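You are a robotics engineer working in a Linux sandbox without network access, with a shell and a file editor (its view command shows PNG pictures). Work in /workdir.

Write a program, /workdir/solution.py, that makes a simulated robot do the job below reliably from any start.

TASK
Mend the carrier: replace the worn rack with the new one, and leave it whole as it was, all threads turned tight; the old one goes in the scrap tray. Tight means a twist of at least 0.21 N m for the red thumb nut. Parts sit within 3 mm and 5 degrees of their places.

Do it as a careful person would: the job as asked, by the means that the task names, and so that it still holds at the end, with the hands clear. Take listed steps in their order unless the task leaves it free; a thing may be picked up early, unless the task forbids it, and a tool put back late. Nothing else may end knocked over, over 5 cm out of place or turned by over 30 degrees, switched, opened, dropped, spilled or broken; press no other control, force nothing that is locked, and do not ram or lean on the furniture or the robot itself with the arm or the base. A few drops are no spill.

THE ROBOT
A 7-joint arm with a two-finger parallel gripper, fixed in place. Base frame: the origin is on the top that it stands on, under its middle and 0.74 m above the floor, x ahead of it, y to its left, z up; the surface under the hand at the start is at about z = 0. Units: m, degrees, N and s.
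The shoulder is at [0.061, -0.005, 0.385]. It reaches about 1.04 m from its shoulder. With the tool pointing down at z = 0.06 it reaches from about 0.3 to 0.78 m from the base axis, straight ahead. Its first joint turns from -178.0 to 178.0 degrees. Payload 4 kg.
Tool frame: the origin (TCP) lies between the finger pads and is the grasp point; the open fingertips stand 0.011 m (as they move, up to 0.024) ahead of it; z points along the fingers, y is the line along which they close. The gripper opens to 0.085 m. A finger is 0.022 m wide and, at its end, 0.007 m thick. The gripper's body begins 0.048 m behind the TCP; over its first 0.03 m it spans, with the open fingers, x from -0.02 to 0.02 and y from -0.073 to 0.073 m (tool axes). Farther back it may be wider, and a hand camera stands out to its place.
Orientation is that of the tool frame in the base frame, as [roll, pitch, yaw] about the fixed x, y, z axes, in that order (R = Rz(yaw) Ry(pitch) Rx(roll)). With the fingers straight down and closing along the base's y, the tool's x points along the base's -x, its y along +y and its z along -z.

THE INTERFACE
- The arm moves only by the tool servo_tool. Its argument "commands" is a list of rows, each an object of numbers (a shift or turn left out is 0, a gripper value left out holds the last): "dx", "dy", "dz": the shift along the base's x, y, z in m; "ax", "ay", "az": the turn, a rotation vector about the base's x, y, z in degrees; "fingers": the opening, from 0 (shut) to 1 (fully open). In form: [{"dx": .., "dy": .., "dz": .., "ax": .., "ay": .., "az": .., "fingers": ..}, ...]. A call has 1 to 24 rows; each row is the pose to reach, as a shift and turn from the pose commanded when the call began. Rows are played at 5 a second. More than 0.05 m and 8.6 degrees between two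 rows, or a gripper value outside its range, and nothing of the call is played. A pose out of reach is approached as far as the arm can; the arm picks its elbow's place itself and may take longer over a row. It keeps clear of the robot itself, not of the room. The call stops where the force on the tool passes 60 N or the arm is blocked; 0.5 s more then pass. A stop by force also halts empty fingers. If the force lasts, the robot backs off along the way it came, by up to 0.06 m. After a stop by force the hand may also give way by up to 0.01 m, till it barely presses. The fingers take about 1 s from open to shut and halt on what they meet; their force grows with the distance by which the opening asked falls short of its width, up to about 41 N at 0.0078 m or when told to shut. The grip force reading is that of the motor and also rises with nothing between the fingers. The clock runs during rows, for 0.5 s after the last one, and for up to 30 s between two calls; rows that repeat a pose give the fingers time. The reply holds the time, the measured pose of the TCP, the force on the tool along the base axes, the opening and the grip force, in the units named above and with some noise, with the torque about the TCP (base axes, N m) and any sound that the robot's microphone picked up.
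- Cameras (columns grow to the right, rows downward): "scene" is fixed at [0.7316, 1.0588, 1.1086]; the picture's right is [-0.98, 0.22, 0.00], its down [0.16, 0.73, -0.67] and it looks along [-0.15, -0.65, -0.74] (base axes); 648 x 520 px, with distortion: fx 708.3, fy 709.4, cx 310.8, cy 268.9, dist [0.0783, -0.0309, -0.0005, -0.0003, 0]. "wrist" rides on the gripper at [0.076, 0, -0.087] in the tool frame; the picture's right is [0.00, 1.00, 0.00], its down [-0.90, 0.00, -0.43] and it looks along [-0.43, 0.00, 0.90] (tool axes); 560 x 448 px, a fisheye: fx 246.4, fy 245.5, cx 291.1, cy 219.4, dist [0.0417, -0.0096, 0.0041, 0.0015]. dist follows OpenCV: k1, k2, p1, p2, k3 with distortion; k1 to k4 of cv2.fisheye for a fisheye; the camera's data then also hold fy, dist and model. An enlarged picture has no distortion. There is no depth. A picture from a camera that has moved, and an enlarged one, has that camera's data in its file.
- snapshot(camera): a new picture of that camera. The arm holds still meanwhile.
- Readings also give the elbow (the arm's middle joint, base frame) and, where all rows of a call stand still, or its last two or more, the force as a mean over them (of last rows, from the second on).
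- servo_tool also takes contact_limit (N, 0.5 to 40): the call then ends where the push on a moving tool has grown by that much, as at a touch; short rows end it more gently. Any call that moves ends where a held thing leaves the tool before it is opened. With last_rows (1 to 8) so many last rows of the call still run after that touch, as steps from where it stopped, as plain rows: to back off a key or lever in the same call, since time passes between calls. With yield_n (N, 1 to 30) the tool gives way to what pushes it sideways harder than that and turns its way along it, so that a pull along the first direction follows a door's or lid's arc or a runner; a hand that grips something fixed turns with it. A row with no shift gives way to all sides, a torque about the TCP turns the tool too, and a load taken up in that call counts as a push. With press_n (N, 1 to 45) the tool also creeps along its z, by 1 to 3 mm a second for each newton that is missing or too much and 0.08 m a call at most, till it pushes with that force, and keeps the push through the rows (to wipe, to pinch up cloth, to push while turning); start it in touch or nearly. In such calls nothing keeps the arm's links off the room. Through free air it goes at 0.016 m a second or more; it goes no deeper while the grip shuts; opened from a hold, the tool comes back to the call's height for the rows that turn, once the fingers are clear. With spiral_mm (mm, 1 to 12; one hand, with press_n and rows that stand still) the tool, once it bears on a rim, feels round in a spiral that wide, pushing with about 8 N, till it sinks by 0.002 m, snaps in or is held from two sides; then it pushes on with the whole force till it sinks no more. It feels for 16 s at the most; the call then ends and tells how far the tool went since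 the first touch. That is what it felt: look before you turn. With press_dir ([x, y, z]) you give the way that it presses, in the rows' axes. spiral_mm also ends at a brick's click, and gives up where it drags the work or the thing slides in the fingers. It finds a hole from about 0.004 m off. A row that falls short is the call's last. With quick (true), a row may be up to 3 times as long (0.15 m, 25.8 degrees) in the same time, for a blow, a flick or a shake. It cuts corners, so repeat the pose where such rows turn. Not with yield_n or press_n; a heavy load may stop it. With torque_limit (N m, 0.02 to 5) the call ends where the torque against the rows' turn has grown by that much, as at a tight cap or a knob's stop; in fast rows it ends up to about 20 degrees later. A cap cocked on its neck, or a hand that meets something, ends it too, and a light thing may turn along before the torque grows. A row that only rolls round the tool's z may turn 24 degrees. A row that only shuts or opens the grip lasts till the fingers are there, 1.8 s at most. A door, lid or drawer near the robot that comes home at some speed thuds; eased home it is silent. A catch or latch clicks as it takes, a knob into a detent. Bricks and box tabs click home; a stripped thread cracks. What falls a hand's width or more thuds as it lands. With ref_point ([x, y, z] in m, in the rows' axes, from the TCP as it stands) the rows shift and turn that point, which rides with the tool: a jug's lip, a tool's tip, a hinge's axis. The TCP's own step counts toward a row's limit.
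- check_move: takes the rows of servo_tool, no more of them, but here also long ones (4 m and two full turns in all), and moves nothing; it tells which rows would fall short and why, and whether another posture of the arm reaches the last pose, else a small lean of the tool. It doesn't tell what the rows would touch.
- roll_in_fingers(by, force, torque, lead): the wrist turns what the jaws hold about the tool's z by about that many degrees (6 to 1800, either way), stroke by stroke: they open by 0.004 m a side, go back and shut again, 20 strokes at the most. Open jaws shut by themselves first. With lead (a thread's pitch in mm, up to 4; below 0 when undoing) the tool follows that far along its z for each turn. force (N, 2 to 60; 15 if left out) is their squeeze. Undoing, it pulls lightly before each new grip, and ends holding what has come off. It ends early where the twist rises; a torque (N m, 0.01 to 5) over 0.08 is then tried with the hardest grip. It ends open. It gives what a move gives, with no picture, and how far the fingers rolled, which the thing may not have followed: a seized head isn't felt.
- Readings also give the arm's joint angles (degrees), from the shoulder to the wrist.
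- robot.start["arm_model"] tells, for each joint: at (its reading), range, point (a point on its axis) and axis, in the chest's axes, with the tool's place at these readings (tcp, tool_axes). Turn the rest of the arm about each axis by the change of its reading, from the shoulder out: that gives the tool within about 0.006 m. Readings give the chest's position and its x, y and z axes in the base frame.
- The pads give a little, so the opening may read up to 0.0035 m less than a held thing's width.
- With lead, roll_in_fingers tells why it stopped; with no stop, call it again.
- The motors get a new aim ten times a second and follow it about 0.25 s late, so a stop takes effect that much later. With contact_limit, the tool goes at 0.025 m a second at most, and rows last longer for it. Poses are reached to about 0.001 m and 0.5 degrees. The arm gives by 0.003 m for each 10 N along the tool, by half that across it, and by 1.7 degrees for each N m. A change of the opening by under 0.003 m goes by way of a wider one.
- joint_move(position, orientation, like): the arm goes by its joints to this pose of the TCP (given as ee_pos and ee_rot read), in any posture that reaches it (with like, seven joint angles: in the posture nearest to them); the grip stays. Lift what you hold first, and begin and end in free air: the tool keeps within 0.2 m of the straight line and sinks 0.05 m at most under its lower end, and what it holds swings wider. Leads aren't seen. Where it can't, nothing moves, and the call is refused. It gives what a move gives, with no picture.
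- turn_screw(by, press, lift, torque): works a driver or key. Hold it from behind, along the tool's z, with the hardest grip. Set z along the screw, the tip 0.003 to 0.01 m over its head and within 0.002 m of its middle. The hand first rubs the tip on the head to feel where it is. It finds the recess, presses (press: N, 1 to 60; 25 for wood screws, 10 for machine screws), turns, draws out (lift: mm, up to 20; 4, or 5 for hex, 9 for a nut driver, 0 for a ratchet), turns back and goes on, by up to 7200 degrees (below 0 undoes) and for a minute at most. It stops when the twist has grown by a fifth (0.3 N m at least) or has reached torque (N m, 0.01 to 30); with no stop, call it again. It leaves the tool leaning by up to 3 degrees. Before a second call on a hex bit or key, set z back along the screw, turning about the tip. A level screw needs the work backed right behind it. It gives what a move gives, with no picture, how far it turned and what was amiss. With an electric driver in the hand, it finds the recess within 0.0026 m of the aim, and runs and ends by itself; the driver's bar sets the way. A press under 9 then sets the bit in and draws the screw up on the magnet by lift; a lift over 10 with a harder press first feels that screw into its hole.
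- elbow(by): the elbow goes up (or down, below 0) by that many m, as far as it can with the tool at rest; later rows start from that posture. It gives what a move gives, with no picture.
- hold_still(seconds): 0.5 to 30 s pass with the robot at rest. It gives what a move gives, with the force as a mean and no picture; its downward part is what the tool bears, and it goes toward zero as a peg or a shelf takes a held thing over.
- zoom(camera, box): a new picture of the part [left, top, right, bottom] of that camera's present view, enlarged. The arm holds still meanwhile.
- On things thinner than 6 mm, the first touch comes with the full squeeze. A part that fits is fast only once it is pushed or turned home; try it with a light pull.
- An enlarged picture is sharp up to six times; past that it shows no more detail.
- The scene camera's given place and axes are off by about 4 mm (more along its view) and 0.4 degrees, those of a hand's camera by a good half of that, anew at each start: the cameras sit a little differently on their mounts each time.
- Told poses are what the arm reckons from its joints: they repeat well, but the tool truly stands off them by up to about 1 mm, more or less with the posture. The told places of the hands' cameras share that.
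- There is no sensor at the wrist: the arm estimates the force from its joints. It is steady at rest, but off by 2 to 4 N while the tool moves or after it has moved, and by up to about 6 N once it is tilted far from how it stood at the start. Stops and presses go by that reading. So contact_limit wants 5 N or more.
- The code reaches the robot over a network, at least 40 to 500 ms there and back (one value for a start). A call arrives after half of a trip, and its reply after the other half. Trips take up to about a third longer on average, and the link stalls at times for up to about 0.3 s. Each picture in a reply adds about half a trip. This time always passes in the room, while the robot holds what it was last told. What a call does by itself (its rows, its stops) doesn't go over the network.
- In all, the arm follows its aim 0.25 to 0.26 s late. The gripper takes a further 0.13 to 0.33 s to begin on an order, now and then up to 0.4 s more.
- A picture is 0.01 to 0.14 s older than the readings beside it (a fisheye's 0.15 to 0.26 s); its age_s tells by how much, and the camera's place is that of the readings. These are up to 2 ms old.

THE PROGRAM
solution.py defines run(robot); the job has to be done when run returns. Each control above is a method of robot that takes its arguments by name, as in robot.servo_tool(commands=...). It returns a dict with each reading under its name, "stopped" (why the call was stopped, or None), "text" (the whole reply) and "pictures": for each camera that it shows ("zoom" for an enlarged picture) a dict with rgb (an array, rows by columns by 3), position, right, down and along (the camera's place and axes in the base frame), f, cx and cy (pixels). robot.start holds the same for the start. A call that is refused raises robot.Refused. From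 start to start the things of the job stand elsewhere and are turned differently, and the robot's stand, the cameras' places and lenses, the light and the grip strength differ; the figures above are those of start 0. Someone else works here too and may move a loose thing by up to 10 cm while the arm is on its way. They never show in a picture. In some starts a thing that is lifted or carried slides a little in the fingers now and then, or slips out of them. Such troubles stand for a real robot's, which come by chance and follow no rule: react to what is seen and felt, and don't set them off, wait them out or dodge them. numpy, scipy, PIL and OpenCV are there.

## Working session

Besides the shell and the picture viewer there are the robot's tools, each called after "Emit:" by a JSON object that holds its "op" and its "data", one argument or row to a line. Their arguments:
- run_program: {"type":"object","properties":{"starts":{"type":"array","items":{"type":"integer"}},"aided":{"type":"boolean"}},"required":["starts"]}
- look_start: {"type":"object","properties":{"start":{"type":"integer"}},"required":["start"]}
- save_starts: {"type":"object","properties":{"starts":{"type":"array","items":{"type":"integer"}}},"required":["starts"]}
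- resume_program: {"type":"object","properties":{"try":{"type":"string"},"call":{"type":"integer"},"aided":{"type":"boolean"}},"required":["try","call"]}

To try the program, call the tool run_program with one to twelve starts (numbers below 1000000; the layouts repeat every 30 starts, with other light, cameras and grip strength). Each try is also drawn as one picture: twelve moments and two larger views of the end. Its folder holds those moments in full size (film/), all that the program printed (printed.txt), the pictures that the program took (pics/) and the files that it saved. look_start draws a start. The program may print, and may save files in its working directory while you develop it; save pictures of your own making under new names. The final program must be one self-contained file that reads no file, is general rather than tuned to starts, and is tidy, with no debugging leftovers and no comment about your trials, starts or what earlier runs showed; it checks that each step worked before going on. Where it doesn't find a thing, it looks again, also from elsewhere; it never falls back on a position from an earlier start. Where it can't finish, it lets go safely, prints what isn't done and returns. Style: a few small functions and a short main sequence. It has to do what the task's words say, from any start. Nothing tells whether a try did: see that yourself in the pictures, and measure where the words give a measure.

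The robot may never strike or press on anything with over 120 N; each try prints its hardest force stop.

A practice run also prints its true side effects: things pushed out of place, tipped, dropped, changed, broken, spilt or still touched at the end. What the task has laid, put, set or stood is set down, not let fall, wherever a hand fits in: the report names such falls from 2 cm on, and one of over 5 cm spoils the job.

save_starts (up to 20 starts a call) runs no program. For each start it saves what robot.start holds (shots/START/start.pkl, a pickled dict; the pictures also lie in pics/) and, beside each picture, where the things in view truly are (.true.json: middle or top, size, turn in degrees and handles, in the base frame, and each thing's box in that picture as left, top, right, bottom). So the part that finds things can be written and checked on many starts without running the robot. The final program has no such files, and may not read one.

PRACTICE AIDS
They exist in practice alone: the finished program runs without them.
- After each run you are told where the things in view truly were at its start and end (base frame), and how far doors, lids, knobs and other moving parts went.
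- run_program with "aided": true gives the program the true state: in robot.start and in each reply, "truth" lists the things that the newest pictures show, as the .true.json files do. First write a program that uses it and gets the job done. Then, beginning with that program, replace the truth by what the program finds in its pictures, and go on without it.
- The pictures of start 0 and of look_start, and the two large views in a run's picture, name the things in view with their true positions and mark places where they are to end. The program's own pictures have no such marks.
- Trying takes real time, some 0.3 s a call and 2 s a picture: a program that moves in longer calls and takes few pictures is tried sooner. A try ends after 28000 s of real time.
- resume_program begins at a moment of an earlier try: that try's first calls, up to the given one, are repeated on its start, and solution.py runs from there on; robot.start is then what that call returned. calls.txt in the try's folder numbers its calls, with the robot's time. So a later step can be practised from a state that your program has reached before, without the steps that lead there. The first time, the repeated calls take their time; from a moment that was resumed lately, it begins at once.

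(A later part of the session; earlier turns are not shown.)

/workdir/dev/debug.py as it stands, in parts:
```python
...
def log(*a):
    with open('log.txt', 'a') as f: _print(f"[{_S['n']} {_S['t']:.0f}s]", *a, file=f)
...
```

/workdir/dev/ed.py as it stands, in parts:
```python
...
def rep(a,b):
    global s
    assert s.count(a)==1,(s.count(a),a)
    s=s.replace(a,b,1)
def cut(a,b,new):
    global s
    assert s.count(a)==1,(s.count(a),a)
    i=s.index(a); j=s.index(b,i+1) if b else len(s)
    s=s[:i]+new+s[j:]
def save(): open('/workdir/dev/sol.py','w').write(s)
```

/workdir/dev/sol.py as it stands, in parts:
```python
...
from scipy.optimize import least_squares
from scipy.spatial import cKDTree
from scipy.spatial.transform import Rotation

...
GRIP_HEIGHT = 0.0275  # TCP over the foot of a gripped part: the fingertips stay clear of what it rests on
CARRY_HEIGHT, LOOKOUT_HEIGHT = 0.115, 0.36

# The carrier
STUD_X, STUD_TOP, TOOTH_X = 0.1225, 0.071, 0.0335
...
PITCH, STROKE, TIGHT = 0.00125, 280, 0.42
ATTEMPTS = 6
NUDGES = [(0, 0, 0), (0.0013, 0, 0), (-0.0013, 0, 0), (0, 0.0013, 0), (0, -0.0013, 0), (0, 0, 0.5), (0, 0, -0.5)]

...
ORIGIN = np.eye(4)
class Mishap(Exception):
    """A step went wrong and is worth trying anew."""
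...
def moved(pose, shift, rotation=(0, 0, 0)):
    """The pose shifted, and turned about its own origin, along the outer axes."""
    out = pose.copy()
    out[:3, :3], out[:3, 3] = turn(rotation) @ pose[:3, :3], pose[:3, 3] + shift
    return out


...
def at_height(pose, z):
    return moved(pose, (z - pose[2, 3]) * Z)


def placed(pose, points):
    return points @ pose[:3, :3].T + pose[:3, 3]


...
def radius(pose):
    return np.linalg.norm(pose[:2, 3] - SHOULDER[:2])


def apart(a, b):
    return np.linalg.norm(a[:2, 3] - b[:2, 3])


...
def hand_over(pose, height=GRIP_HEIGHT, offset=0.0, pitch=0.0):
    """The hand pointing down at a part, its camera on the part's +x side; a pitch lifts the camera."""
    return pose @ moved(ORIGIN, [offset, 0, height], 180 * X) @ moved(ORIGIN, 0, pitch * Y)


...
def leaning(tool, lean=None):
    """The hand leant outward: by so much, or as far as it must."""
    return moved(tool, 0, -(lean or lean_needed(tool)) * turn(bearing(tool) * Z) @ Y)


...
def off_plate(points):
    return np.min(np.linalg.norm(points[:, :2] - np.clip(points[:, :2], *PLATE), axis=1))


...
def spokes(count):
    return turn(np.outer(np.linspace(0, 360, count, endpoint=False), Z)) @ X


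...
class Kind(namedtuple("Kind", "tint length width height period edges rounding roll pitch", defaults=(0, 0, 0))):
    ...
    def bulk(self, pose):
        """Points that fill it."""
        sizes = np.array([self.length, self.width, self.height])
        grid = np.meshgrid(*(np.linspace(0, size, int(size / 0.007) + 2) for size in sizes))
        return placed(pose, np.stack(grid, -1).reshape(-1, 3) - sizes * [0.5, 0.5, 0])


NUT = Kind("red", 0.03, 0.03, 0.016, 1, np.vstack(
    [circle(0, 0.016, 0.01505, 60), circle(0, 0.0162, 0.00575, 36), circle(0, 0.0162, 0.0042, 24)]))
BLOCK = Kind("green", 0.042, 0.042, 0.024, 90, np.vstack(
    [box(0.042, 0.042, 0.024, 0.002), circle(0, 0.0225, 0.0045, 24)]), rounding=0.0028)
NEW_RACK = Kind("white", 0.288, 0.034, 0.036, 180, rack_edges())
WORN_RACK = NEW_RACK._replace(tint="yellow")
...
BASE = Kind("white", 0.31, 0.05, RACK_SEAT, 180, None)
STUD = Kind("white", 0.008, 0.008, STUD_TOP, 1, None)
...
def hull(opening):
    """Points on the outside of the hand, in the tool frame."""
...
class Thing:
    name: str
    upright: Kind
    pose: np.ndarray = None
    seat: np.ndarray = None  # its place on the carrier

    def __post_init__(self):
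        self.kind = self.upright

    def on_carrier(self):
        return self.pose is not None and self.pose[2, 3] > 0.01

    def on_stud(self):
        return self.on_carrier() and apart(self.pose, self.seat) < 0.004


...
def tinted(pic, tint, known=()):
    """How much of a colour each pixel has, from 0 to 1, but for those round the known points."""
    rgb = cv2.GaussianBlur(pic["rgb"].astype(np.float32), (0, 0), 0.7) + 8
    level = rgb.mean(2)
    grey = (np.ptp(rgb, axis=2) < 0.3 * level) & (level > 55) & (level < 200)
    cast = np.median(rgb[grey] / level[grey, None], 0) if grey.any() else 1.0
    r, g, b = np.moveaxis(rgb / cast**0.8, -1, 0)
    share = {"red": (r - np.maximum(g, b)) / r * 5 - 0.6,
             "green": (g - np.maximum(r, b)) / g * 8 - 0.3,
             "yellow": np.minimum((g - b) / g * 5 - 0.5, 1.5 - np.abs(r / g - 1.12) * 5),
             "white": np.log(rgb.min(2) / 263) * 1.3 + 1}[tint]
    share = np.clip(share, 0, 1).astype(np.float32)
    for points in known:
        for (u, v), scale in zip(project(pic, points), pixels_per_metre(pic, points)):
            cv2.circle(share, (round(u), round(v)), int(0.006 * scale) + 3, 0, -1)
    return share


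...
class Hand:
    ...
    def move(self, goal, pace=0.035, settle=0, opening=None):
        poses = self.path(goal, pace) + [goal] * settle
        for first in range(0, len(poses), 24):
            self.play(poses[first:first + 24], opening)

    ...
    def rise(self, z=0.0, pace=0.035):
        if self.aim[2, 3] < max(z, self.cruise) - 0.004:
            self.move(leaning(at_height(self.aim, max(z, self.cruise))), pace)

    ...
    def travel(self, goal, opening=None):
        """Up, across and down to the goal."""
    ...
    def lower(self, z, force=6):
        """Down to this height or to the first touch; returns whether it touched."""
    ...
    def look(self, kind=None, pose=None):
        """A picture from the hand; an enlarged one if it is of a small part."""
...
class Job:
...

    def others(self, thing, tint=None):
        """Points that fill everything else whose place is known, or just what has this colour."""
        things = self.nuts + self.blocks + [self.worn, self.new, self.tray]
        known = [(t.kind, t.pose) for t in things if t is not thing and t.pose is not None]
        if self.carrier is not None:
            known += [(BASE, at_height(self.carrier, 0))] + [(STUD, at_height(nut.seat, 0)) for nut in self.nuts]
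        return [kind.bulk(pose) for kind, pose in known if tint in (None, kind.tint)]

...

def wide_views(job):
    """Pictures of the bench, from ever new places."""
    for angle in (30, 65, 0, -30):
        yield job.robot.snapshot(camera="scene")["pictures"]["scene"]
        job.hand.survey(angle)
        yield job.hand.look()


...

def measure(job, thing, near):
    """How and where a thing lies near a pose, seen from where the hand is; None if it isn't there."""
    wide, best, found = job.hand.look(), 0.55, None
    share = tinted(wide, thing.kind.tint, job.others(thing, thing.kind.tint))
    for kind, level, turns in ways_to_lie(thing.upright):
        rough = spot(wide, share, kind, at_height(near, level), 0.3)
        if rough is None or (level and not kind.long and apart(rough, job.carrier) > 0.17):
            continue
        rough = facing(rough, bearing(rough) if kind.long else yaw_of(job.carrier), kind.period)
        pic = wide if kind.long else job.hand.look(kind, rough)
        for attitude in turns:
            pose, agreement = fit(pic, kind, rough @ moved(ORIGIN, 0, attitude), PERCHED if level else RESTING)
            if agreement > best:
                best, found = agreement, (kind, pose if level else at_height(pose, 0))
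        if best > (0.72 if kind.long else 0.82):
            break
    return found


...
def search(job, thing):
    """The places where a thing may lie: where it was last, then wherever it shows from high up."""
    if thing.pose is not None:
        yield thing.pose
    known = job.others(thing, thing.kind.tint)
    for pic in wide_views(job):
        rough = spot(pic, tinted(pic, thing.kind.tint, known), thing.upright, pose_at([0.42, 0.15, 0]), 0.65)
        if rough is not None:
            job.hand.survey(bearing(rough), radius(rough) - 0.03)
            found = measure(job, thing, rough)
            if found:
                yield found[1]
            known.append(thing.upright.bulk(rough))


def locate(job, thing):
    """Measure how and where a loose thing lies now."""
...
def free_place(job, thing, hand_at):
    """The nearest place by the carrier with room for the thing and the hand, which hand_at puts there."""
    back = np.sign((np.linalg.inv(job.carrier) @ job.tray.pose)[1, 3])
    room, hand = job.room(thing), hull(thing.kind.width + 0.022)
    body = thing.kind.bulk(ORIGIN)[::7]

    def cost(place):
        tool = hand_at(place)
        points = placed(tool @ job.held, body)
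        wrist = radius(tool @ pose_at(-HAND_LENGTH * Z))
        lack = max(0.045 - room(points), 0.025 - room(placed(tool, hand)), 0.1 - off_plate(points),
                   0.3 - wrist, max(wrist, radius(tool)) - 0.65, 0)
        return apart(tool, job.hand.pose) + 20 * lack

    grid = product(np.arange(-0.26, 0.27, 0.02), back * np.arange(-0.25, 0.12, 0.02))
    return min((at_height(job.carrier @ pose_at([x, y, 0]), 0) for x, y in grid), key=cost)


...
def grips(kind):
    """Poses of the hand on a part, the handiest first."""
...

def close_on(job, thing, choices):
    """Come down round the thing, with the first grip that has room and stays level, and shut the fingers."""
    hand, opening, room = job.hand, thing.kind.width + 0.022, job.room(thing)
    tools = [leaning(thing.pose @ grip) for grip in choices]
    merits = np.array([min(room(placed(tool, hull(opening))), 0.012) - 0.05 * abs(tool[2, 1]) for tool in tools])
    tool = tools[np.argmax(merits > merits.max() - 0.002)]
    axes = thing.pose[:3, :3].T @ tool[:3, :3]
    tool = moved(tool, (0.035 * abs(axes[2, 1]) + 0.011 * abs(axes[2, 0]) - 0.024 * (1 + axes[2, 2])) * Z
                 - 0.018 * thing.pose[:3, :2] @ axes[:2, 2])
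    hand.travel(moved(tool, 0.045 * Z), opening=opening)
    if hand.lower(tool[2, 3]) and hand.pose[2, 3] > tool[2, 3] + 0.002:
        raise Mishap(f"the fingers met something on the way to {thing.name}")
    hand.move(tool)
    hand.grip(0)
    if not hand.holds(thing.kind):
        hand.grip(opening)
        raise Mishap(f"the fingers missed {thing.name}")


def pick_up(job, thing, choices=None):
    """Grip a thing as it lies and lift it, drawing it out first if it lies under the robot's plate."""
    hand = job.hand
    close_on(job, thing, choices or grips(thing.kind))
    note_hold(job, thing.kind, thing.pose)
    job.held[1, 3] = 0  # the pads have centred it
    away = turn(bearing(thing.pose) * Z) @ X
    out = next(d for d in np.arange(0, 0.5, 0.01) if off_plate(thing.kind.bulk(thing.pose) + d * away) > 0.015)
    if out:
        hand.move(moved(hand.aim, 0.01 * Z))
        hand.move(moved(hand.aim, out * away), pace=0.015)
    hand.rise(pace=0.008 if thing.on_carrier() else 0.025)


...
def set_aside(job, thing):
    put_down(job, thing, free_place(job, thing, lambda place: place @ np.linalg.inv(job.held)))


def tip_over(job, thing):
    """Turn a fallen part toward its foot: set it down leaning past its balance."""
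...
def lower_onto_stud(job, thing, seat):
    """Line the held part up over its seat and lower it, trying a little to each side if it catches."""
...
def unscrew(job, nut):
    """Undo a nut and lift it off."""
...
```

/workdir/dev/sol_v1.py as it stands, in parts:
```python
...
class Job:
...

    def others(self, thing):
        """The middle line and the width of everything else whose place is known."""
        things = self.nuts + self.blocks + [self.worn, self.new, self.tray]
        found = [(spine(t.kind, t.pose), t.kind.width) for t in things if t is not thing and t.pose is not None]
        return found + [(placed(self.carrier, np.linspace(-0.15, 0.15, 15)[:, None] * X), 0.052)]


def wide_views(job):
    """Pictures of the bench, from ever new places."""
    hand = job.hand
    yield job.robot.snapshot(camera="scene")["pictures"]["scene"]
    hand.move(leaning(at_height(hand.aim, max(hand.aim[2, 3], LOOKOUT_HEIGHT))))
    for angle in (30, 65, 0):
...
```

```bash
cd /workdir && sed -n 800,1200p dev/sol.py; cat dev/debug.py; cat dev/x3.py; cat dev/build.sh; cat dev/ed.py; cat dev/sm.sh; cat dev/lg.sh
```

```text
    thing.pose, job.held, hand.cruise = pose, None, CARRY_HEIGHT
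    if hand.aim[2, 2] > -0.9:
        hand.move(hand.aim @ pose_at(-0.05 * Z), pace=0.006)
    hand.rise()


def put_down(job, thing, place):
    """Set the held thing down level at this place."""
    hand = job.hand
    hand.travel(at_height(place @ np.linalg.inv(job.held), hand.cruise))
    check_hold(job, thing)
    tool = place @ np.linalg.inv(job.held)
    hand.move(moved(tool, 0.045 * Z), pace=0.025)
    if not hand.lower(tool[2, 3] - 0.008) or hand.pose[2, 3] > tool[2, 3] + 0.008:
        raise Mishap(f"{thing.name} did not come to rest")
    log('put down', (hand.pose[2, 3] - tool[2, 3]) * 1000)  # DEBUG
    let_go(job, thing, place)


def set_aside(job, thing):
    put_down(job, thing, free_place(job, thing, lambda place: place @ np.linalg.inv(job.held)))


def tip_over(job, thing):
    """Turn a fallen part toward its foot: set it down leaning past its balance."""
    hand, spin = job.hand, np.clip(thing.kind.roll, -90, 90)

    def over(place, z):
        return hand_over(pose_at(place[:3, 3], bearing(place) + spin), z)

    pick_up(job, thing)
    place = free_place(job, thing, lambda place: leaning(over(place, 0.03), 55))
    hand.cruise += 0.025
    hand.travel(over(place, hand.cruise))
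    hand.travel(leaning(over(place, 0.06), 55))
    if not hand.lower(0.012, 12) or hand.pose[2, 3] > 0.048:
        raise Mishap(f"{thing.name} did not come to rest")
    hand.move(moved(hand.aim, 0.002 * Z))
    let_go(job, thing, pose_at(place[:3, 3], bearing(place) + spin))
    hand.rise(CARRY_HEIGHT + 0.025)
    hand.move(plumb(hand.aim))
    hand.straighten()


def take(job, thing, choices=None):
    """Get a part into the hand, from its stud or from wherever it lies."""
    for _ in range(5):
        if not thing.on_stud():
            locate(job, thing)
        if thing.kind is NUT and thing.on_stud():
            return unscrew(job, thing)
        if thing.kind is thing.upright:
            return pick_up(job, thing, choices)
        tip_over(job, thing)
    raise Mishap(f"{thing.name} will not lie on its foot")


def lower_onto_stud(job, thing, seat):
    """Line the held part up over its seat and lower it, trying a little to each side if it catches."""
    hand = job.hand
    for x, y, spin in NUDGES:
        aim = seat @ pose_at([x, y, 0], spin)
        hand.travel(at_height(aim, STUD_TOP + 0.017) @ np.linalg.inv(job.held))
        check_hold(job, thing)
        hand.hone(at_height(aim, STUD_TOP + 0.004) @ np.linalg.inv(job.held))
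        log('align', show(np.linalg.inv(aim) @ hand.pose @ job.held))  # DEBUG
        bottom = (aim @ np.linalg.inv(job.held))[2, 3]
        touched = hand.lower(bottom - 0.005, 8)
        log('lowered', touched, (hand.pose[2, 3] - bottom) * 1000, show(np.linalg.inv(aim) @ hand.pose @ job.held))  # DEBUG
        if touched and abs(hand.pose[2, 3] - bottom) < 0.0025:
            return
        hand.rise(pace=0.008)
    raise Mishap(f"{thing.name} does not go down onto its seat")


# ---------------------------------------------------------------- screwing

def stroke(hand, nut, way):
    """Take a new grip on a nut on its stud, and turn it: way is 1 to undo and -1 to do up."""
    hand.grip(NUT.width + 0.012)
    start = hand_over(pose_at(nut.pose[:3, 3], bearing(hand.aim) - way * STROKE / 2))
    hand.play(hand.roll(-way * STROKE / 2) + [start] * 2, opening=0, row=-1)
    if not hand.holds(NUT):
        raise Mishap(f"the fingers missed {nut.name}")
    hand.play(hand.roll(way * STROKE / 2))
    nut.pose = at_height(nut.seat, min(nut.pose[2, 3] + way * PITCH * STROKE / 360, THREAD_END))


def comes_free(hand):
    """Whether the gripped nut follows a light pull."""
    before, height = hand.aim, hand.pose[2, 3]
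    hand.move(at_height(before, height + 0.003), settle=2)
    if hand.pose[2, 3] > height + 0.0018 and hand.holds(NUT):
        return True
    hand.move(before)
    return False


def unscrew(job, nut):
    """Undo a nut and lift it off."""
    hand = job.hand
    nut.pose = at_height(nut.seat, nut.pose[2, 3])
    close_on(job, nut, [hand_over(ORIGIN)])
    for _ in range(14):
        stroke(hand, nut, 1)
        if nut.pose[2, 3] > THREAD_END - 0.0005 and comes_free(hand):
            job.held = hand_over(ORIGIN)
            return hand.rise(pace=0.01)
    raise Mishap(f"{nut.name} does not come off")


def sight_height(hand, nut):
    """Let go of a nut on its stud and measure how high it stands."""
    hand.grip(NUT.width + 0.012)
    poses = hand.roll(0)
    hand.play(poses + poses[-1:] * 2)
    seen = sight_nut(hand, nut.pose)
    ray = placed(seen, NUT.height * Z) - placed(hand.pose, hand.lens["position"])
    height = seen[2, 3] + ray[2] * ((nut.seat - seen)[:2, 3] @ ray[:2]) / (ray[:2] @ ray[:2])
    log('nut height', show(seen), 'expected', show(nut.pose), 'height', round(height * 1000, 2))  # DEBUG
    return height


def run_down(job, nut):
    """Start the held nut on the end of its stud and turn it down till it is nearly home."""
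    hand = job.hand
    nut.pose, job.held, hand.cruise = at_height(nut.seat, THREAD_END - PITCH * STROKE / 360), None, CARRY_HEIGHT
    hand.move(at_height(hand.aim, hand.pose[2, 3] - 0.001))
    hand.play(hand.roll(STROKE / 2))
    hand.play(hand.roll(-STROKE / 2))
    while nut.pose[2, 3] > NUT_SEAT + 0.0015:
        stroke(hand, nut, -1)
    if sight_height(hand, nut) > nut.pose[2, 3] + 0.003:
        nut.pose = at_height(nut.seat, THREAD_END)
        raise Mishap(f"{nut.name} has not taken the thread")


def tighten(hand, nut):
    for _ in range(3):
        hand.grip(0)
        hand.call("roll_in_fingers", by=720, lead=1000 * PITCH, torque=TIGHT)
        if "rose to the torque" in hand.reply["text"]:
            nut.pose = nut.seat
            if sight_height(hand, nut) > NUT_SEAT + 0.002:
                raise Mishap(f"{nut.name} has jammed short of its seat")
            return hand.rise()
    raise Mishap(f"{nut.name} does not get tight")


# ---------------------------------------------------------------- the steps

def bring_near(job, rack):
    """See that the rack lies where the hand can take it upright."""
    locate(job, rack)
    if lean_needed(hand_over(rack.pose, offset=TOOTH_X)):
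        pick_up(job, rack)
        set_aside(job, rack)


def take_off(job, part):
    if part.on_carrier():
        take(job, part)
        set_aside(job, part)


def scrap(job, rack):
    """Lay the rack in the tray, gripped so that the arm reaches there."""
    locate(job, job.tray)
    side = -1 if radius(job.tray.pose) > 0.5 else 1
    place = at_height(facing(job.tray.pose, yaw_of(job.carrier), 180), TRAY_FLOOR) @ pose_at(0.012 * side * X)
    lean = 1.3 * lean_needed(hand_over(place, offset=side * TOOTH_X))
    take(job, rack, [hand_over(ORIGIN, offset=side * TOOTH_X, pitch=lean)])
    put_down(job, rack, place)
    locate(job, job.tray)
    locate(job, rack)
    extent = np.abs(rack.kind.bulk(np.linalg.inv(job.tray.pose) @ rack.pose)).max(0)
    log('in tray', extent)  # DEBUG
    if np.any(extent > [TRAY.length / 2, TRAY.width / 2, TRAY.height + 0.015]):
        raise Mishap(f"{rack.name} is not in the tray")


def put_on(job, part):
    take(job, part)
    lower_onto_stud(job, part, part.seat)
    let_go(job, part, part.seat)


def screw_on(job, nut):
    take(job, nut)
    lower_onto_stud(job, nut, at_height(nut.seat, THREAD_END))
    run_down(job, nut)
    tighten(job.hand, nut)


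def make_safe(job, thing):
    """After a mishap: set down what is still held, or else open the fingers; returns whether the thing was lost."""
    hand, lost = job.hand, job.held is not None and not job.hand.holds(thing.kind)
    if job.held is not None and not lost:
        hand.rise(pace=0.015)
        hand.straighten()
        set_aside(job, thing)
        return False
    if lost:
        thing.pose, job.held = pose_at([*(hand.pose @ job.held)[:2, 3], 0], yaw_of(job.carrier)), None
    if hand.reply["finger_force"] > 5:
        hand.grip(thing.kind.width + 0.016)
    hand.cruise = CARRY_HEIGHT
    hand.rise(CARRY_HEIGHT + 0.03 * lost, pace=0.015)
    return lost


def persist(job, step, thing):
    """Do a step with a thing, starting it anew after a mishap; returns whether it got done."""
    lost = False
    for attempt in range(ATTEMPTS):
        try:
            if attempt:
                lost = make_safe(job, thing) or lost
            job.hand.straighten()
            if lost:
                locate(job, thing)
                lost = False
            log('STEP', step.__name__, thing.name, attempt)  # DEBUG
            step(job, thing)
            return True
        except Mishap as why:
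            print("Amiss:", why)
    return False


def plan(job):
    steps = [(find_carrier, job.worn), (locate, job.tray), (bring_near, job.new)]
    steps += [(take_off, part) for pair in zip(job.nuts, job.blocks) for part in pair]
    steps += [(scrap, job.worn)] + [(put_on, part) for part in (job.new, *job.blocks)]
    return steps + [(screw_on, nut) for nut in job.nuts]


def run(robot):
    job = Job(robot)
    steps = plan(job)
    while steps and persist(job, *steps[0]):
        steps.pop(0)
    try:
        if steps:
            make_safe(job, steps[0][1])
        job.hand.rise(0.2)
    except Mishap as why:
        print("The hand could not be cleared:", why)
    for step, thing in steps:
        print(f"Not done: {step.__name__.replace('_', ' ')}, {thing.name}")
    if not steps:
        print("The carrier is mended.")


# ======== development wrapper
import pickle as _pk, time as _time
np.set_printoptions(precision=4, suppress=True, linewidth=250)
_S = {'n': 0, 't': 0.0, 'truth': None, 'fit': 0}
_print = print
def log(*a):
    with open('log.txt', 'a') as f: _print(f"[{_S['n']} {_S['t']:.0f}s]", *a, file=f)
def print(*a):
    log('PRINT', *a); _print(f"[{_S['n']} {_S['t']:.0f}s]", *a)
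def show(p):
    if p is None: return 'None'
    return f"({p[0,3]*1000:.1f},{p[1,3]*1000:.1f},{p[2,3]*1000:.1f}|" + ','.join(f'{a:.2f}' for a in Rotation.from_matrix(p[:3,:3]).as_euler('xyz',degrees=True)) + ')'
def log_save(name, data): _pk.dump(data, open(f"{name}.pkl", 'wb'))
def log_fit(pic, kind, pose, pixels, agrees, change):
    _S['fit'] += 1
    names = {'red': 'red thumb nut' if kind.length < .1 else 'scrap tray', 'green': 'green end block', 'white': 'rack', 'yellow': 'worn rack'}
    tr = ''
    c = placed(pose, kind.height / 2 * Z)
    ts = [t for t in (_S['truth'] or []) if t['name'] == names[kind.tint]]
    if ts:
        t = min(ts, key=lambda t: np.linalg.norm(np.array(t['centre']) - c))
        tr = f"ERR {np.round((c - t['centre']) * 1000, 1)} yaw {wrapped(yaw_of(pose) - t['yaw'], kind.period):.1f} tilt {t['tilt']}"
    log(f"fit{_S['fit']}", kind.tint, kind.roll, kind.pitch, show(pose), f'q={np.mean(agrees):.2f} n={len(agrees)}', tr)
    im = pic['rgb'][:, :, ::-1].copy()
    for p, g in zip(pixels, agrees): cv2.circle(im, tuple(np.round(p * 16).astype(int)), 16, (255, 0, 0) if g else (0, 0, 255), -1, cv2.LINE_AA, 4)
    cv2.imwrite(f"fit{_S['fit']:03d}_{_S['n']}.jpg", im)
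    _pk.dump(({k: v for k, v in pic.items() if k != 'rgb'}, kind.tint, kind.length, pose, ts, kind.roll), open(f"fit{_S['fit']:03d}_{_S['n']}.pkl", 'wb'))
class _Proxy:
    def __init__(s, robot): s._r = robot; s.start = robot.start; s.Refused = robot.Refused
    def __getattr__(s, name):
        def call(**kw):
            r = getattr(s._r, name)(**kw); _S['n'] += 1
            if r.get('pictures'): _S['truth'] = r.get('truth')
            if 'ee_pos' in r:
                _S['t'] = r['time']
                skip = ('elbow', 'chest', 'joints allow', 'time')
                txt = '|'.join(l for l in r['text'].split('\n') if not l.startswith(skip))
                for a, b in [('ee_', ''), ('joint angles', 'q'), ('ft_force', 'F'), ('finger_force', 'ff'), ('opening', 'op'), ('mean force', 'MF'), ('torque:', 'T:'), (', ', ','), (': ', ':'), ("; the commanded pose now lies on the row's line,as far along as the tool got", '')]: txt = txt.replace(a, b)
                log('##', name[:5], len(kw.get('commands', [])), txt)
            return r
        return call
_run = run
def run(robot): _run(_Proxy(robot))

# ---- test: let things fall out of the fingers at random while they are carried sideways
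_rng = np.random.default_rng(0)
_left = {'n': 4}
_Job = Job
class Job(_Job):
    def __init__(self, robot):
        super().__init__(robot)
        _S['job'] = self
        _S['rng'] = np.random.default_rng(int(abs(robot.start['pictures']['scene']['f']) * 1000) % 100000)
_play = Hand.play
def play(self, poses, opening=None, row=0, **limits):
    job, rng = _S['job'], _S['rng']
    if job.held is not None and opening is None and not limits and len(poses) > 3 and apart(poses[-1], self.aim) > 0.06 and _left['n'] and rng.random() < 0.3:
        _left['n'] -= 1
        k = int(rng.integers(0, len(poses) - 2))
        log('PRINT INJECT drop', k, len(poses))
        _play(self, poses[:k + 3], 0.085, k)
        _play(self, [self.aim], 0)
        raise Mishap('injected drop')
    return _play(self, poses, opening, row, **limits)
Hand.play = play
cd /workdir; cat dev/sol.py dev/debug.py $1 > solution.py; python3 -c "import solution" && rm -rf __pycache__
s=open('/workdir/dev/sol.py').read()
def rep(a,b):
    global s
    assert s.count(a)==1,(s.count(a),a)
    s=s.replace(a,b,1)
def cut(a,b,new):
    global s
    assert s.count(a)==1,(s.count(a),a)
    i=s.index(a); j=s.index(b,i+1) if b else len(s)
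    s=s[:i]+new+s[j:]
def save(): open('/workdir/dev/sol.py','w').write(s)
# summary of a run: sm.sh 015
for d in runs/$1_start*; do echo "== $d"; grep "PRINT" $d/log.txt | sed 's/PRINT //; s/; the commanded.*//' | cut -c1-140 | head -${2:-12}; done
# usage: lg.sh run from to [width]
awk -F'[][ ]' -v a=$2 -v b=$3 '$2>=a && $2<=b' runs/$1/log.txt | sed 's/|T:[^|]*//; s/|MF:[^|]*//; s/## //; s/the force on the tool changed.*/TOUCH/; s/; the commanded pose.*//' | cut -c1-${4:-200}
```

```bash
cd /workdir && grep -n "PRINT\|STEP\|located\|put down\|in tray\|held" runs/016_start27/log.txt | cut -c1-170 | sed -n 1,90p
```

```text
1:[0 0s] STEP find_carrier the worn rack 0
21:[16 29s] STEP locate the scrap tray 0
33:[24 43s] located the scrap tray 0 0 (721.0,368.5,0.0|0.00,0.00,0.41)
34:[24 43s] STEP bring_near the new rack 0
103:[31 76s] located the new rack 0 0 (21.7,384.0,0.0|0.00,0.00,153.67)
104:[31 76s] STEP take_off the near nut 0
140:[64 182s] held the near nut (-0.2,0.8,27.3|0.18,0.29,0.00) 0.86
143:[66 187s] put down 0.26266536534716445
146:[68 190s] STEP take_off the near block 0
157:[76 202s] held the near block (0.0,0.5,27.5|-0.19,-0.00,-0.11) 0.67
160:[78 207s] put down 0.38406922972337304
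163:[80 210s] STEP take_off the far nut 0
198:[112 321s] held the far nut (-0.2,0.3,26.8|0.42,0.63,0.00) 0.86
201:[114 325s] put down 0.5252194590356328
204:[116 328s] STEP take_off the far block 0
215:[124 341s] held the far block (-0.8,0.5,28.0|-0.26,1.23,-0.07) 0.82
218:[126 345s] put down -0.10553610938327657
221:[128 348s] STEP scrap the worn rack 0
226:[130 351s] located the scrap tray 0 0 (720.4,370.9,0.0|0.00,0.00,-0.54)
234:[136 364s] PRINT INJECT drop 6 11
237:[138 369s] PRINT Amiss: injected drop
312:[144 389s] located the worn rack 180 0 (642.4,342.2,21.8|6.48,-2.00,-0.76)
313:[144 389s] STEP scrap the worn rack 1
318:[146 395s] located the scrap tray 0 0 (724.5,370.1,0.0|0.00,0.00,0.08)
331:[148 398s] located the worn rack 0 0 (639.8,339.8,23.1|0.35,8.02,-0.13)
339:[154 415s] PRINT INJECT drop 0 5
342:[156 419s] PRINT Amiss: injected drop
375:[162 430s] located the worn rack 0 0 (663.4,360.5,20.9|-0.49,7.06,-2.83)
376:[162 430s] STEP scrap the worn rack 2
385:[166 437s] located the scrap tray 0 0 (720.3,341.0,0.0|0.00,0.00,0.85)
398:[168 440s] located the worn rack 0 0 (663.5,360.9,21.1|-0.01,7.35,-2.91)
409:[176 455s] held the worn rack (31.9,-0.3,34.2|-0.24,-0.38,-0.76) 0.73
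412:[178 460s] put down 0.10512925993349381
419:[182 465s] located the scrap tray 0 0 (716.4,325.3,0.0|0.00,0.00,-0.53)
424:[184 467s] located the worn rack 0 0 (709.3,341.5,0.0|0.00,0.00,1.36)
425:[184 467s] in tray [0.1517 0.0378 0.036 ]
426:[184 467s] STEP put_on the new rack 0
432:[187 474s] located the new rack 0 0 (21.0,383.9,0.0|0.00,0.00,153.70)
443:[195 490s] held the new rack (-35.0,0.4,27.8|0.18,-0.08,-0.34) 0.46
452:[200 500s] STEP put_on the near block 0
471:[210 502s] located the near block 0 0 (328.7,134.3,0.0|0.00,0.00,0.09)
482:[218 521s] held the near block (0.7,0.9,27.6|-0.35,1.18,-0.10) 0.74
491:[223 530s] STEP put_on the far block 0
504:[227 533s] located the far block 0 0 (549.0,134.5,0.0|0.00,0.00,0.23)
515:[235 548s] held the far block (0.5,0.3,27.7|-0.08,0.06,-0.06) 0.62
524:[240 557s] STEP screw_on the near nut 0
654:[268 611s] located the near nut 0 0 (269.1,355.0,0.0|0.00,0.00,-0.00)
665:[276 624s] held the near nut (0.9,0.9,27.2|0.15,0.70,0.00) 0.84
704:[309 751s] STEP screw_on the far nut 0
709:[312 754s] located the far nut 0 0 (649.5,233.4,0.0|0.00,0.00,0.00)
717:[318 767s] PRINT Amiss: the fingers missed the far nut
719:[319 769s] STEP screw_on the far nut 1
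728:[325 775s] located the far nut 0 0 (614.2,182.3,0.0|0.00,0.00,0.01)
739:[333 787s] held the far nut (0.5,0.4,27.3|0.43,0.65,0.00) 0.83
779:[367 925s] PRINT The carrier is mended.
```

```bash
cd /workdir && sh dev/lg.sh 016_start27 144 184 220 | grep -v "spot\|fit"
```

```text
[144 389s] located the worn rack 180 0 (642.4,342.2,21.8|6.48,-2.00,-0.76)
[144 389s] STEP scrap the worn rack 1
[145 395s] servo 4 pos:[0.754,0.3707,0.1997]|rot:[-173.2,-12.1,-1.3]|F:[0.4,0.5,-0.9]|op:0.0848|ff:0.0|q:[26.1,72.0,-11.7,21.6,11.6,73.0,-31.0]
[145 395s] arrive (0.0,-0.1,0.3|-0.02,-0.15,0.05)
[146 395s] located the scrap tray 0 0 (724.5,370.1,0.0|0.00,0.00,0.08)
[147 398s] servo 5 pos:[0.676,0.3419,0.2001]|rot:[-179.7,-0.1,-0.5]|F:[2.7,-0.2,-1.5]|op:0.0848|ff:0.2|q:[26.5,68.7,-11.6,27.3,10.6,84.2,-32.3]
[147 398s] arrive (0.1,-0.2,-0.1|0.30,0.10,-0.26)
[148 398s] located the worn rack 0 0 (639.8,339.8,23.1|0.35,8.02,-0.13)
[149 402s] servo 4 pos:[0.6103,0.3403,0.1153]|rot:[-179.7,6.4,-0.2]|F:[2.7,0.5,-0.5]|op:0.0559|ff:0.1|q:[25.0,68.2,-15.0,46.0,10.8,72.2,-35.4]
[150 403s] servo 3 pos:[0.61,0.3398,0.1002]|rot:[-179.7,6.5,-0.2]|F:[2.2,-0.8,-0.3]|op:0.0559|ff:0.0|q:[25.0,69.3,-14.8,46.3,10.8,70.9,-35.3]
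[150 403s] arrive (-0.1,-0.1,0.2|-0.04,0.22,0.06)
[151 406s] servo 8 pos:[0.6102,0.34,0.0552]|rot:[-179.7,6.5,-0.2]|F:[1.6,-2.0,-0.3]|op:0.0559|ff:0.1|q:[25.2,73.1,-14.2,46.2,10.9,67.2,-35.0]
[152 407s] servo 1 pos:[0.6101,0.34,0.0549]|rot:[-179.7,6.5,-0.2]|F:[1.1,-2.1,-0.5]|op:0.0559|ff:0.1|q:[25.2,73.1,-14.2,46.3,10.9,67.1,-35.0]
[153 413s] servo 1 pos:[0.6104,0.3395,0.0555]|rot:[-179.8,6.5,-0.4]|F:[2.3,-2.3,-2.6]|op:0.0367|ff:40.8|q:[25.2,73.0,-14.1,46.3,10.9,67.1,-35.3]
[154 415s] servo 9 pos:[0.6099,0.3413,0.1208]|rot:[-179.7,6.7,0.0]|F:[0.9,-1.3,-3.3]|op:0.034|ff:40.7|q:[25.3,67.9,-14.4,45.3,10.1,73.3,-34.9]
[154 415s] PRINT INJECT drop 0 5
[155 417s] servo 3 pos:[0.6785,0.3703,0.1199]|rot:[179.9,-1.2,-0.1]|F:[-0.3,-2.6,0.2]|op:0.0853|ff:0.0|q:[29.0,76.0,-11.4,25.3,12.0,78.2,-34.1]
[156 419s] servo 1 pos:[0.6785,0.3704,0.1199]|rot:[179.9,-1.3,-0.1]|F:[0.3,-1.7,-0.2]|op:0.0|ff:33.0|q:[29.0,75.9,-11.4,25.8,12.1,77.8,-34.3]
[156 419s] PRINT Amiss: injected drop
[157 420s] servo 1 pos:[0.6786,0.3704,0.1198]|rot:[179.9,-1.3,-0.1]|F:[0.0,-1.4,-0.1]|op:0.0497|ff:0.0|q:[29.0,75.9,-11.4,25.8,12.1,77.8,-34.3]
[158 422s] servo 2 pos:[0.6791,0.3709,0.1449]|rot:[180.0,-1.3,-0.1]|F:[0.9,-0.2,-1.1]|op:0.0497|ff:0.0|q:[29.1,74.6,-11.4,24.0,11.8,80.8,-34.0]
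[159 424s] servo 5 pos:[0.7458,0.3704,0.2]|rot:[-173.9,-11.4,-0.8]|F:[0.3,0.4,0.2]|op:0.0853|ff:0.1|q:[26.4,71.1,-11.6,23.3,11.7,73.2,-31.2]
[159 424s] arrive (0.2,-0.1,0.1|-0.20,0.00,0.14)
[161 430s] servo 4 pos:[0.6944,0.3594,0.1998]|rot:[-177.7,-3.6,-2.8]|F:[2.1,-0.8,-1.0]|op:0.0853|ff:0.1|q:[27.3,69.5,-11.2,25.6,10.7,81.0,-34.9]
[161 430s] arrive (0.4,-0.3,0.2|0.16,0.22,0.02)
[162 430s] located the worn rack 0 0 (663.4,360.5,20.9|-0.49,7.06,-2.83)
[162 430s] STEP scrap the worn rack 2
[163 435s] servo 4 pos:[0.7583,0.3704,0.1997]|rot:[-173.0,-13.1,-0.7]|F:[-0.2,-0.5,0.4]|op:0.0853|ff:0.0|q:[26.0,71.4,-11.1,23.1,11.3,71.1,-30.4]
[163 435s] arrive (0.2,-0.2,0.4|-0.13,-0.13,-0.03)
[165 437s] servo 3 pos:[0.7543,0.3393,0.1997]|rot:[-175.1,-10.8,1.5]|F:[0.9,0.7,-0.5]|op:0.0853|ff:0.0|q:[23.9,70.6,-11.3,24.2,11.3,73.7,-26.7]
[165 437s] arrive (0.4,0.0,0.4|-0.06,-0.14,-0.07)
[166 437s] located the scrap tray 0 0 (720.3,341.0,0.0|0.00,0.00,0.85)
[167 440s] servo 4 pos:[0.6968,0.359,0.2]|rot:[-177.9,-3.4,-2.7]|F:[1.0,-1.0,-0.8]|op:0.0853|ff:0.0|q:[27.5,70.6,-10.4,23.1,10.0,82.7,-34.3]
[167 440s] arrive (-0.1,-0.2,0.0|-0.02,0.01,-0.19)
[168 440s] located the worn rack 0 0 (663.5,360.9,21.1|-0.01,7.35,-2.91)
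[169 444s] servo 4 pos:[0.6339,0.3624,0.1144]|rot:[179.9,7.5,-2.8]|F:[1.5,-0.5,-0.1]|op:0.0564|ff:0.0|q:[27.3,75.8,-14.8,27.9,10.2,83.3,-36.4]
[170 446s] servo 3 pos:[0.6339,0.3622,0.0978]|rot:[179.9,7.5,-2.8]|F:[2.1,-0.9,-0.6]|op:0.0564|ff:0.0|q:[27.3,77.0,-14.6,28.4,10.2,81.6,-36.3]
[170 446s] arrive (0.0,0.2,-0.2|-0.10,-0.15,-0.11)
[171 448s] servo 8 pos:[0.634,0.3631,0.0549]|rot:[-179.8,7.4,-2.7]|F:[-1.0,-1.6,4.5]|op:0.0564|ff:0.7|q:[27.4,80.4,-14.3,28.4,10.1,78.0,-35.9]
[172 449s] servo 1 pos:[0.6341,0.363,0.0549]|rot:[-179.8,7.4,-2.7]|F:[-1.0,-1.6,4.3]|op:0.0564|ff:1.2|q:[27.3,80.3,-14.3,28.5,10.1,77.9,-35.9]
[173 451s] servo 1 pos:[0.636,0.3642,0.0587]|rot:[-179.7,7.1,-2.3]|F:[1.2,0.2,6.0]|op:0.0348|ff:40.7|q:[27.4,80.1,-14.2,28.2,10.2,78.1,-35.6]
[174 454s] servo 9 pos:[0.6345,0.3624,0.1209]|rot:[179.9,7.5,-3.0]|F:[0.9,-0.7,-4.3]|op:0.0343|ff:40.9|q:[27.5,75.5,-14.1,27.3,9.4,84.1,-36.3]
[175 455s] servo 4 pos:[0.6761,0.3406,0.1217]|rot:[179.9,0.3,0.9]|F:[1.2,-1.0,-2.1]|op:0.0343|ff:40.5|q:[25.9,73.2,-12.5,31.8,12.3,76.0,-31.8]
[175 455s] arrive (-0.1,-0.2,-0.3|-0.10,-0.30,-0.05)
[176 455s] held the worn rack (31.9,-0.3,34.2|-0.24,-0.38,-0.76) 0.73
[177 457s] servo 2 pos:[0.6758,0.3406,0.0819]|rot:[-180.0,-0.3,0.9]|F:[0.8,-0.7,-2.1]|op:0.0343|ff:40.6|q:[25.9,75.3,-12.0,34.4,12.5,70.8,-32.2]
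[178 460s] servo 9 pos:[0.6765,0.3403,0.0381]|rot:[179.9,-0.3,0.9]|F:[2.8,-0.4,-3.0]|op:0.034|ff:40.8|q:[26.1,79.2,-11.5,33.5,12.4,67.7,-32.1]|stopped in row 9:TOUCH
[178 460s] put down 0.10512925993349381
[179 461s] servo 1 pos:[0.6766,0.3405,0.0382]|rot:[-180.0,-0.3,0.9]|F:[2.3,0.0,-1.6]|op:0.0464|ff:0.0|q:[26.1,79.2,-11.5,33.5,12.4,67.7,-32.1]
[180 463s] servo 3 pos:[0.6759,0.3399,0.1148]|rot:[-180.0,-0.3,0.9]|F:[1.3,0.0,-1.5]|op:0.0464|ff:0.0|q:[26.0,72.8,-11.5,34.0,11.7,73.6,-31.9]
[181 465s] servo 6 pos:[0.7535,0.3417,0.2003]|rot:[-175.0,-10.7,0.5]|F:[0.3,-0.4,0.4]|op:0.0853|ff:0.1|q:[24.2,70.8,-11.4,23.6,11.5,74.2,-27.9]
[181 465s] arrive (-0.2,-0.2,-0.3|-0.17,-0.14,-0.13)
[182 465s] located the scrap tray 0 0 (716.4,325.3,0.0|0.00,0.00,-0.53)
[183 467s] servo 3 pos:[0.7422,0.3416,0.2]|rot:[-175.6,-8.9,0.6]|F:[1.0,1.8,-0.5]|op:0.0853|ff:0.0|q:[24.4,70.7,-11.5,23.6,11.2,76.1,-28.1]
[183 467s] arrive (0.4,-0.3,0.1|0.03,-0.11,-0.08)
[184 467s] located the worn rack 0 0 (709.3,341.5,0.0|0.00,0.00,1.36)
[184 467s] in tray [0.1517 0.0378 0.036 ]
[184 467s] STEP put_on the new rack 0
```

```bash
cd /workdir && cp dev/sol.py dev/sol_v4.py && cat > /tmp/e.py <<'EOF'
exec(open('/workdir/dev/ed.py').read())
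rep("from scipy.spatial import cKDTree\n", "")
rep("ATTEMPTS = 6\n", "ATTEMPTS = 8\n")
rep("CARRY_HEIGHT, LOOKOUT_HEIGHT = 0.115, 0.36\n", "CARRY_HEIGHT, LOOKOUT_HEIGHT = 0.115, 0.36\nSLACK = 0.014  # how much wider than a part the fingers open for it\n")
rep('''        return placed(pose, np.stack(grid, -1).reshape(-1, 3) - sizes * [0.5, 0.5, 0])
''', '''        return placed(pose, np.stack(grid, -1).reshape(-1, 3) - sizes * [0.5, 0.5, 0])

    def gap(self, pose, points):
        """How near the points come to the box round it; below 0 if one is inside."""
        half = np.array([self.length, self.width, self.height]) / 2
        beyond = np.abs((points - pose[:3, 3]) @ pose[:3, :3] - half * Z) - half
        return np.min(np.linalg.norm(np.maximum(beyond, 0), axis=1) + np.minimum(beyond.max(1), 0))
''')
rep('''    seat: np.ndarray = None  # its place on the carrier
''', '''    seat: np.ndarray = None  # its place on the carrier
    snag: np.ndarray = None  # where it lay when the fingers could not get down round it
''')
rep('''but for those round the known points."""''', '''but for those on known things of that colour."""''')
rep('''    for points in known:
        for (u, v)''', '''    for points in (kind.bulk(pose) for kind, pose in known if kind.tint == tint):
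        for (u, v)''')
cut('''    def others(self, thing, tint=None):''', '''def wide_views(job):''', '''    def others(self, thing):
        """Kind and pose of everything else whose place is known."""
        things = self.nuts + self.blocks + [self.worn, self.new, self.tray]
        known = [(t.kind, t.pose) for t in things if t is not thing and t.pose is not None]
        return known + [(BASE, at_height(self.carrier, 0))] + [(STUD, at_height(nut.seat, 0)) for nut in self.nuts]

    def room(self, thing, points):
        """How near the points come to anything but this thing."""
        return min(kind.gap(pose, points) for kind, pose in self.others(thing))


''')
rep('''def measure(job, thing, near):''', '''def measure(job, thing, near, least=0.55):''')
rep('''    wide, best, found = job.hand.look(), 0.55, None
    share = tinted(wide, thing.kind.tint, job.others(thing, thing.kind.tint))''', '''    wide, best, found = job.hand.look(), least, None
    share = tinted(wide, thing.kind.tint, job.others(thing))''')
rep('''    known = job.others(thing, thing.kind.tint)
''', '''    known = job.others(thing)
''')
rep('''            found = measure(job, thing, rough)
''', '''            found = measure(job, thing, rough, least=0.42)
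''')
rep('''known.append(thing.upright.bulk(rough))''', '''known.append((thing.upright, rough))''')
rep('''    room, hand = job.room(thing), hull(thing.kind.width + 0.022)
    body = thing.kind.bulk(ORIGIN)[::7]
''', '''    body, hand = thing.kind.bulk(ORIGIN)[::7], hull(thing.kind.width + SLACK)
''')
rep('''        lack = max(0.045 - room(points), 0.025 - room(placed(tool, hand)), 0.1 - off_plate(points),
                   0.3 - wrist, max(wrist, radius(tool)) - 0.65, 0)''', '''        lack = max(0.045 - job.room(thing, points), 0.028 - job.room(thing, placed(tool, hand)),
                   0.1 - off_plate(points), 0.3 - wrist, max(wrist, radius(tool)) - 0.65, 0)''')
cut('''def close_on(job, thing, choices):''', '''    axes = thing.pose''', '''def best_grip(job, thing, choices):
    """The hand's pose for the first grip that has room and stays level, and the room that it has."""
    tools = [leaning(thing.pose @ grip) for grip in choices or grips(thing.kind)]
    rooms = np.array([job.room(thing, placed(tool, hull(thing.kind.width + SLACK))) for tool in tools])
    merits = np.minimum(rooms, 0.012) - 0.05 * np.abs([tool[2, 1] for tool in tools])
    best = np.argmax(merits > merits.max() - 0.002)
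    return tools[best], rooms[best]


def close_on(job, thing, choices):
    """Come down round the thing and shut the fingers."""
    hand, opening = job.hand, thing.kind.width + SLACK
    tool, _ = best_grip(job, thing, choices)
''')
rep('''        raise Mishap(f"the fingers met something on''', '''        thing.snag = thing.pose
        raise Mishap(f"the fingers met something on''')
rep('''close_on(job, thing, choices or grips(thing.kind))''', '''close_on(job, thing, choices)''')
cut('''def take(job, thing, choices=None):''', '''def lower_onto_stud(''', '''def hemmed_in(job, thing, choices):
    """Whether a thing lies on the bench with no room for the fingers beside it."""
    snagged = thing.snag is not None and apart(thing.snag, thing.pose) < 0.004
    cramped = best_grip(job, thing, choices)[1] < 0.001 < job.room(thing, thing.pose[None, :3, 3] + 0.01 * Z)
    return not thing.on_carrier() and (snagged or cramped)


def drag_clear(job, thing):
    """Press the shut fingertips on a thing and slide it away from its neighbours."""
    hand, body = job.hand, thing.kind.bulk(thing.pose)
    shifts = [length * way for length, way in product((0.015, 0.03, 0.045), spokes(12))]
    shift = max(shifts, key=lambda s: min(job.room(thing, body + s / 3), 0.01) + min(job.room(thing, body + s), 0.028))
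    log('DRAG', thing.name, shift * 1000)  # DEBUG
    hand.travel(leaning(hand_over(thing.pose, thing.kind.height + 0.04)), opening=0)
    if hand.lower(0.032):
        hand.move(moved(hand.aim, -0.002 * Z))
        hand.move(moved(hand.aim, shift), pace=0.005, settle=1)
    thing.snag = None
    hand.rise()


def take(job, thing, choices=None):
    """Get a part into the hand, from its stud or from wherever it lies."""
    for attempt in range(6):
        if not thing.on_stud():
            locate(job, thing)
        if thing.kind is NUT and thing.on_stud():
            return unscrew(job, thing)
        if attempt < 2 and hemmed_in(job, thing, choices if thing.kind is thing.upright else None):
            drag_clear(job, thing)
        elif thing.kind is thing.upright:
            return pick_up(job, thing, choices)
        else:
            tip_over(job, thing)
    raise Mishap(f"{thing.name} will not lie on its foot")


''')
rep('''        pick_up(job, rack)
        set_aside(job, rack)''', '''        take(job, rack)
        set_aside(job, rack)''')
save()
EOF
python3 /tmp/e.py && grep -n "others(\|room(" dev/sol.py && sh dev/build.sh dev/x3.py && echo ok
```

```text
571:    def others(self, thing):
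577:    def room(self, thing, points):
579:        return min(kind.gap(pose, points) for kind, pose in self.others(thing))
660:    share = tinted(wide, thing.kind.tint, job.others(thing))
694:    known = job.others(thing)
725:        lack = max(0.045 - job.room(thing, points), 0.028 - job.room(thing, placed(tool, hand)),
769:    rooms = np.array([job.room(thing, placed(tool, hull(thing.kind.width + SLACK))) for tool in tools])
858:    cramped = best_grip(job, thing, choices)[1] < 0.001 < job.room(thing, thing.pose[None, :3, 3] + 0.01 * Z)
866:    shift = max(shifts, key=lambda s: min(job.room(thing, body + s / 3), 0.01) + min(job.room(thing, body + s), 0.028))
ok
```

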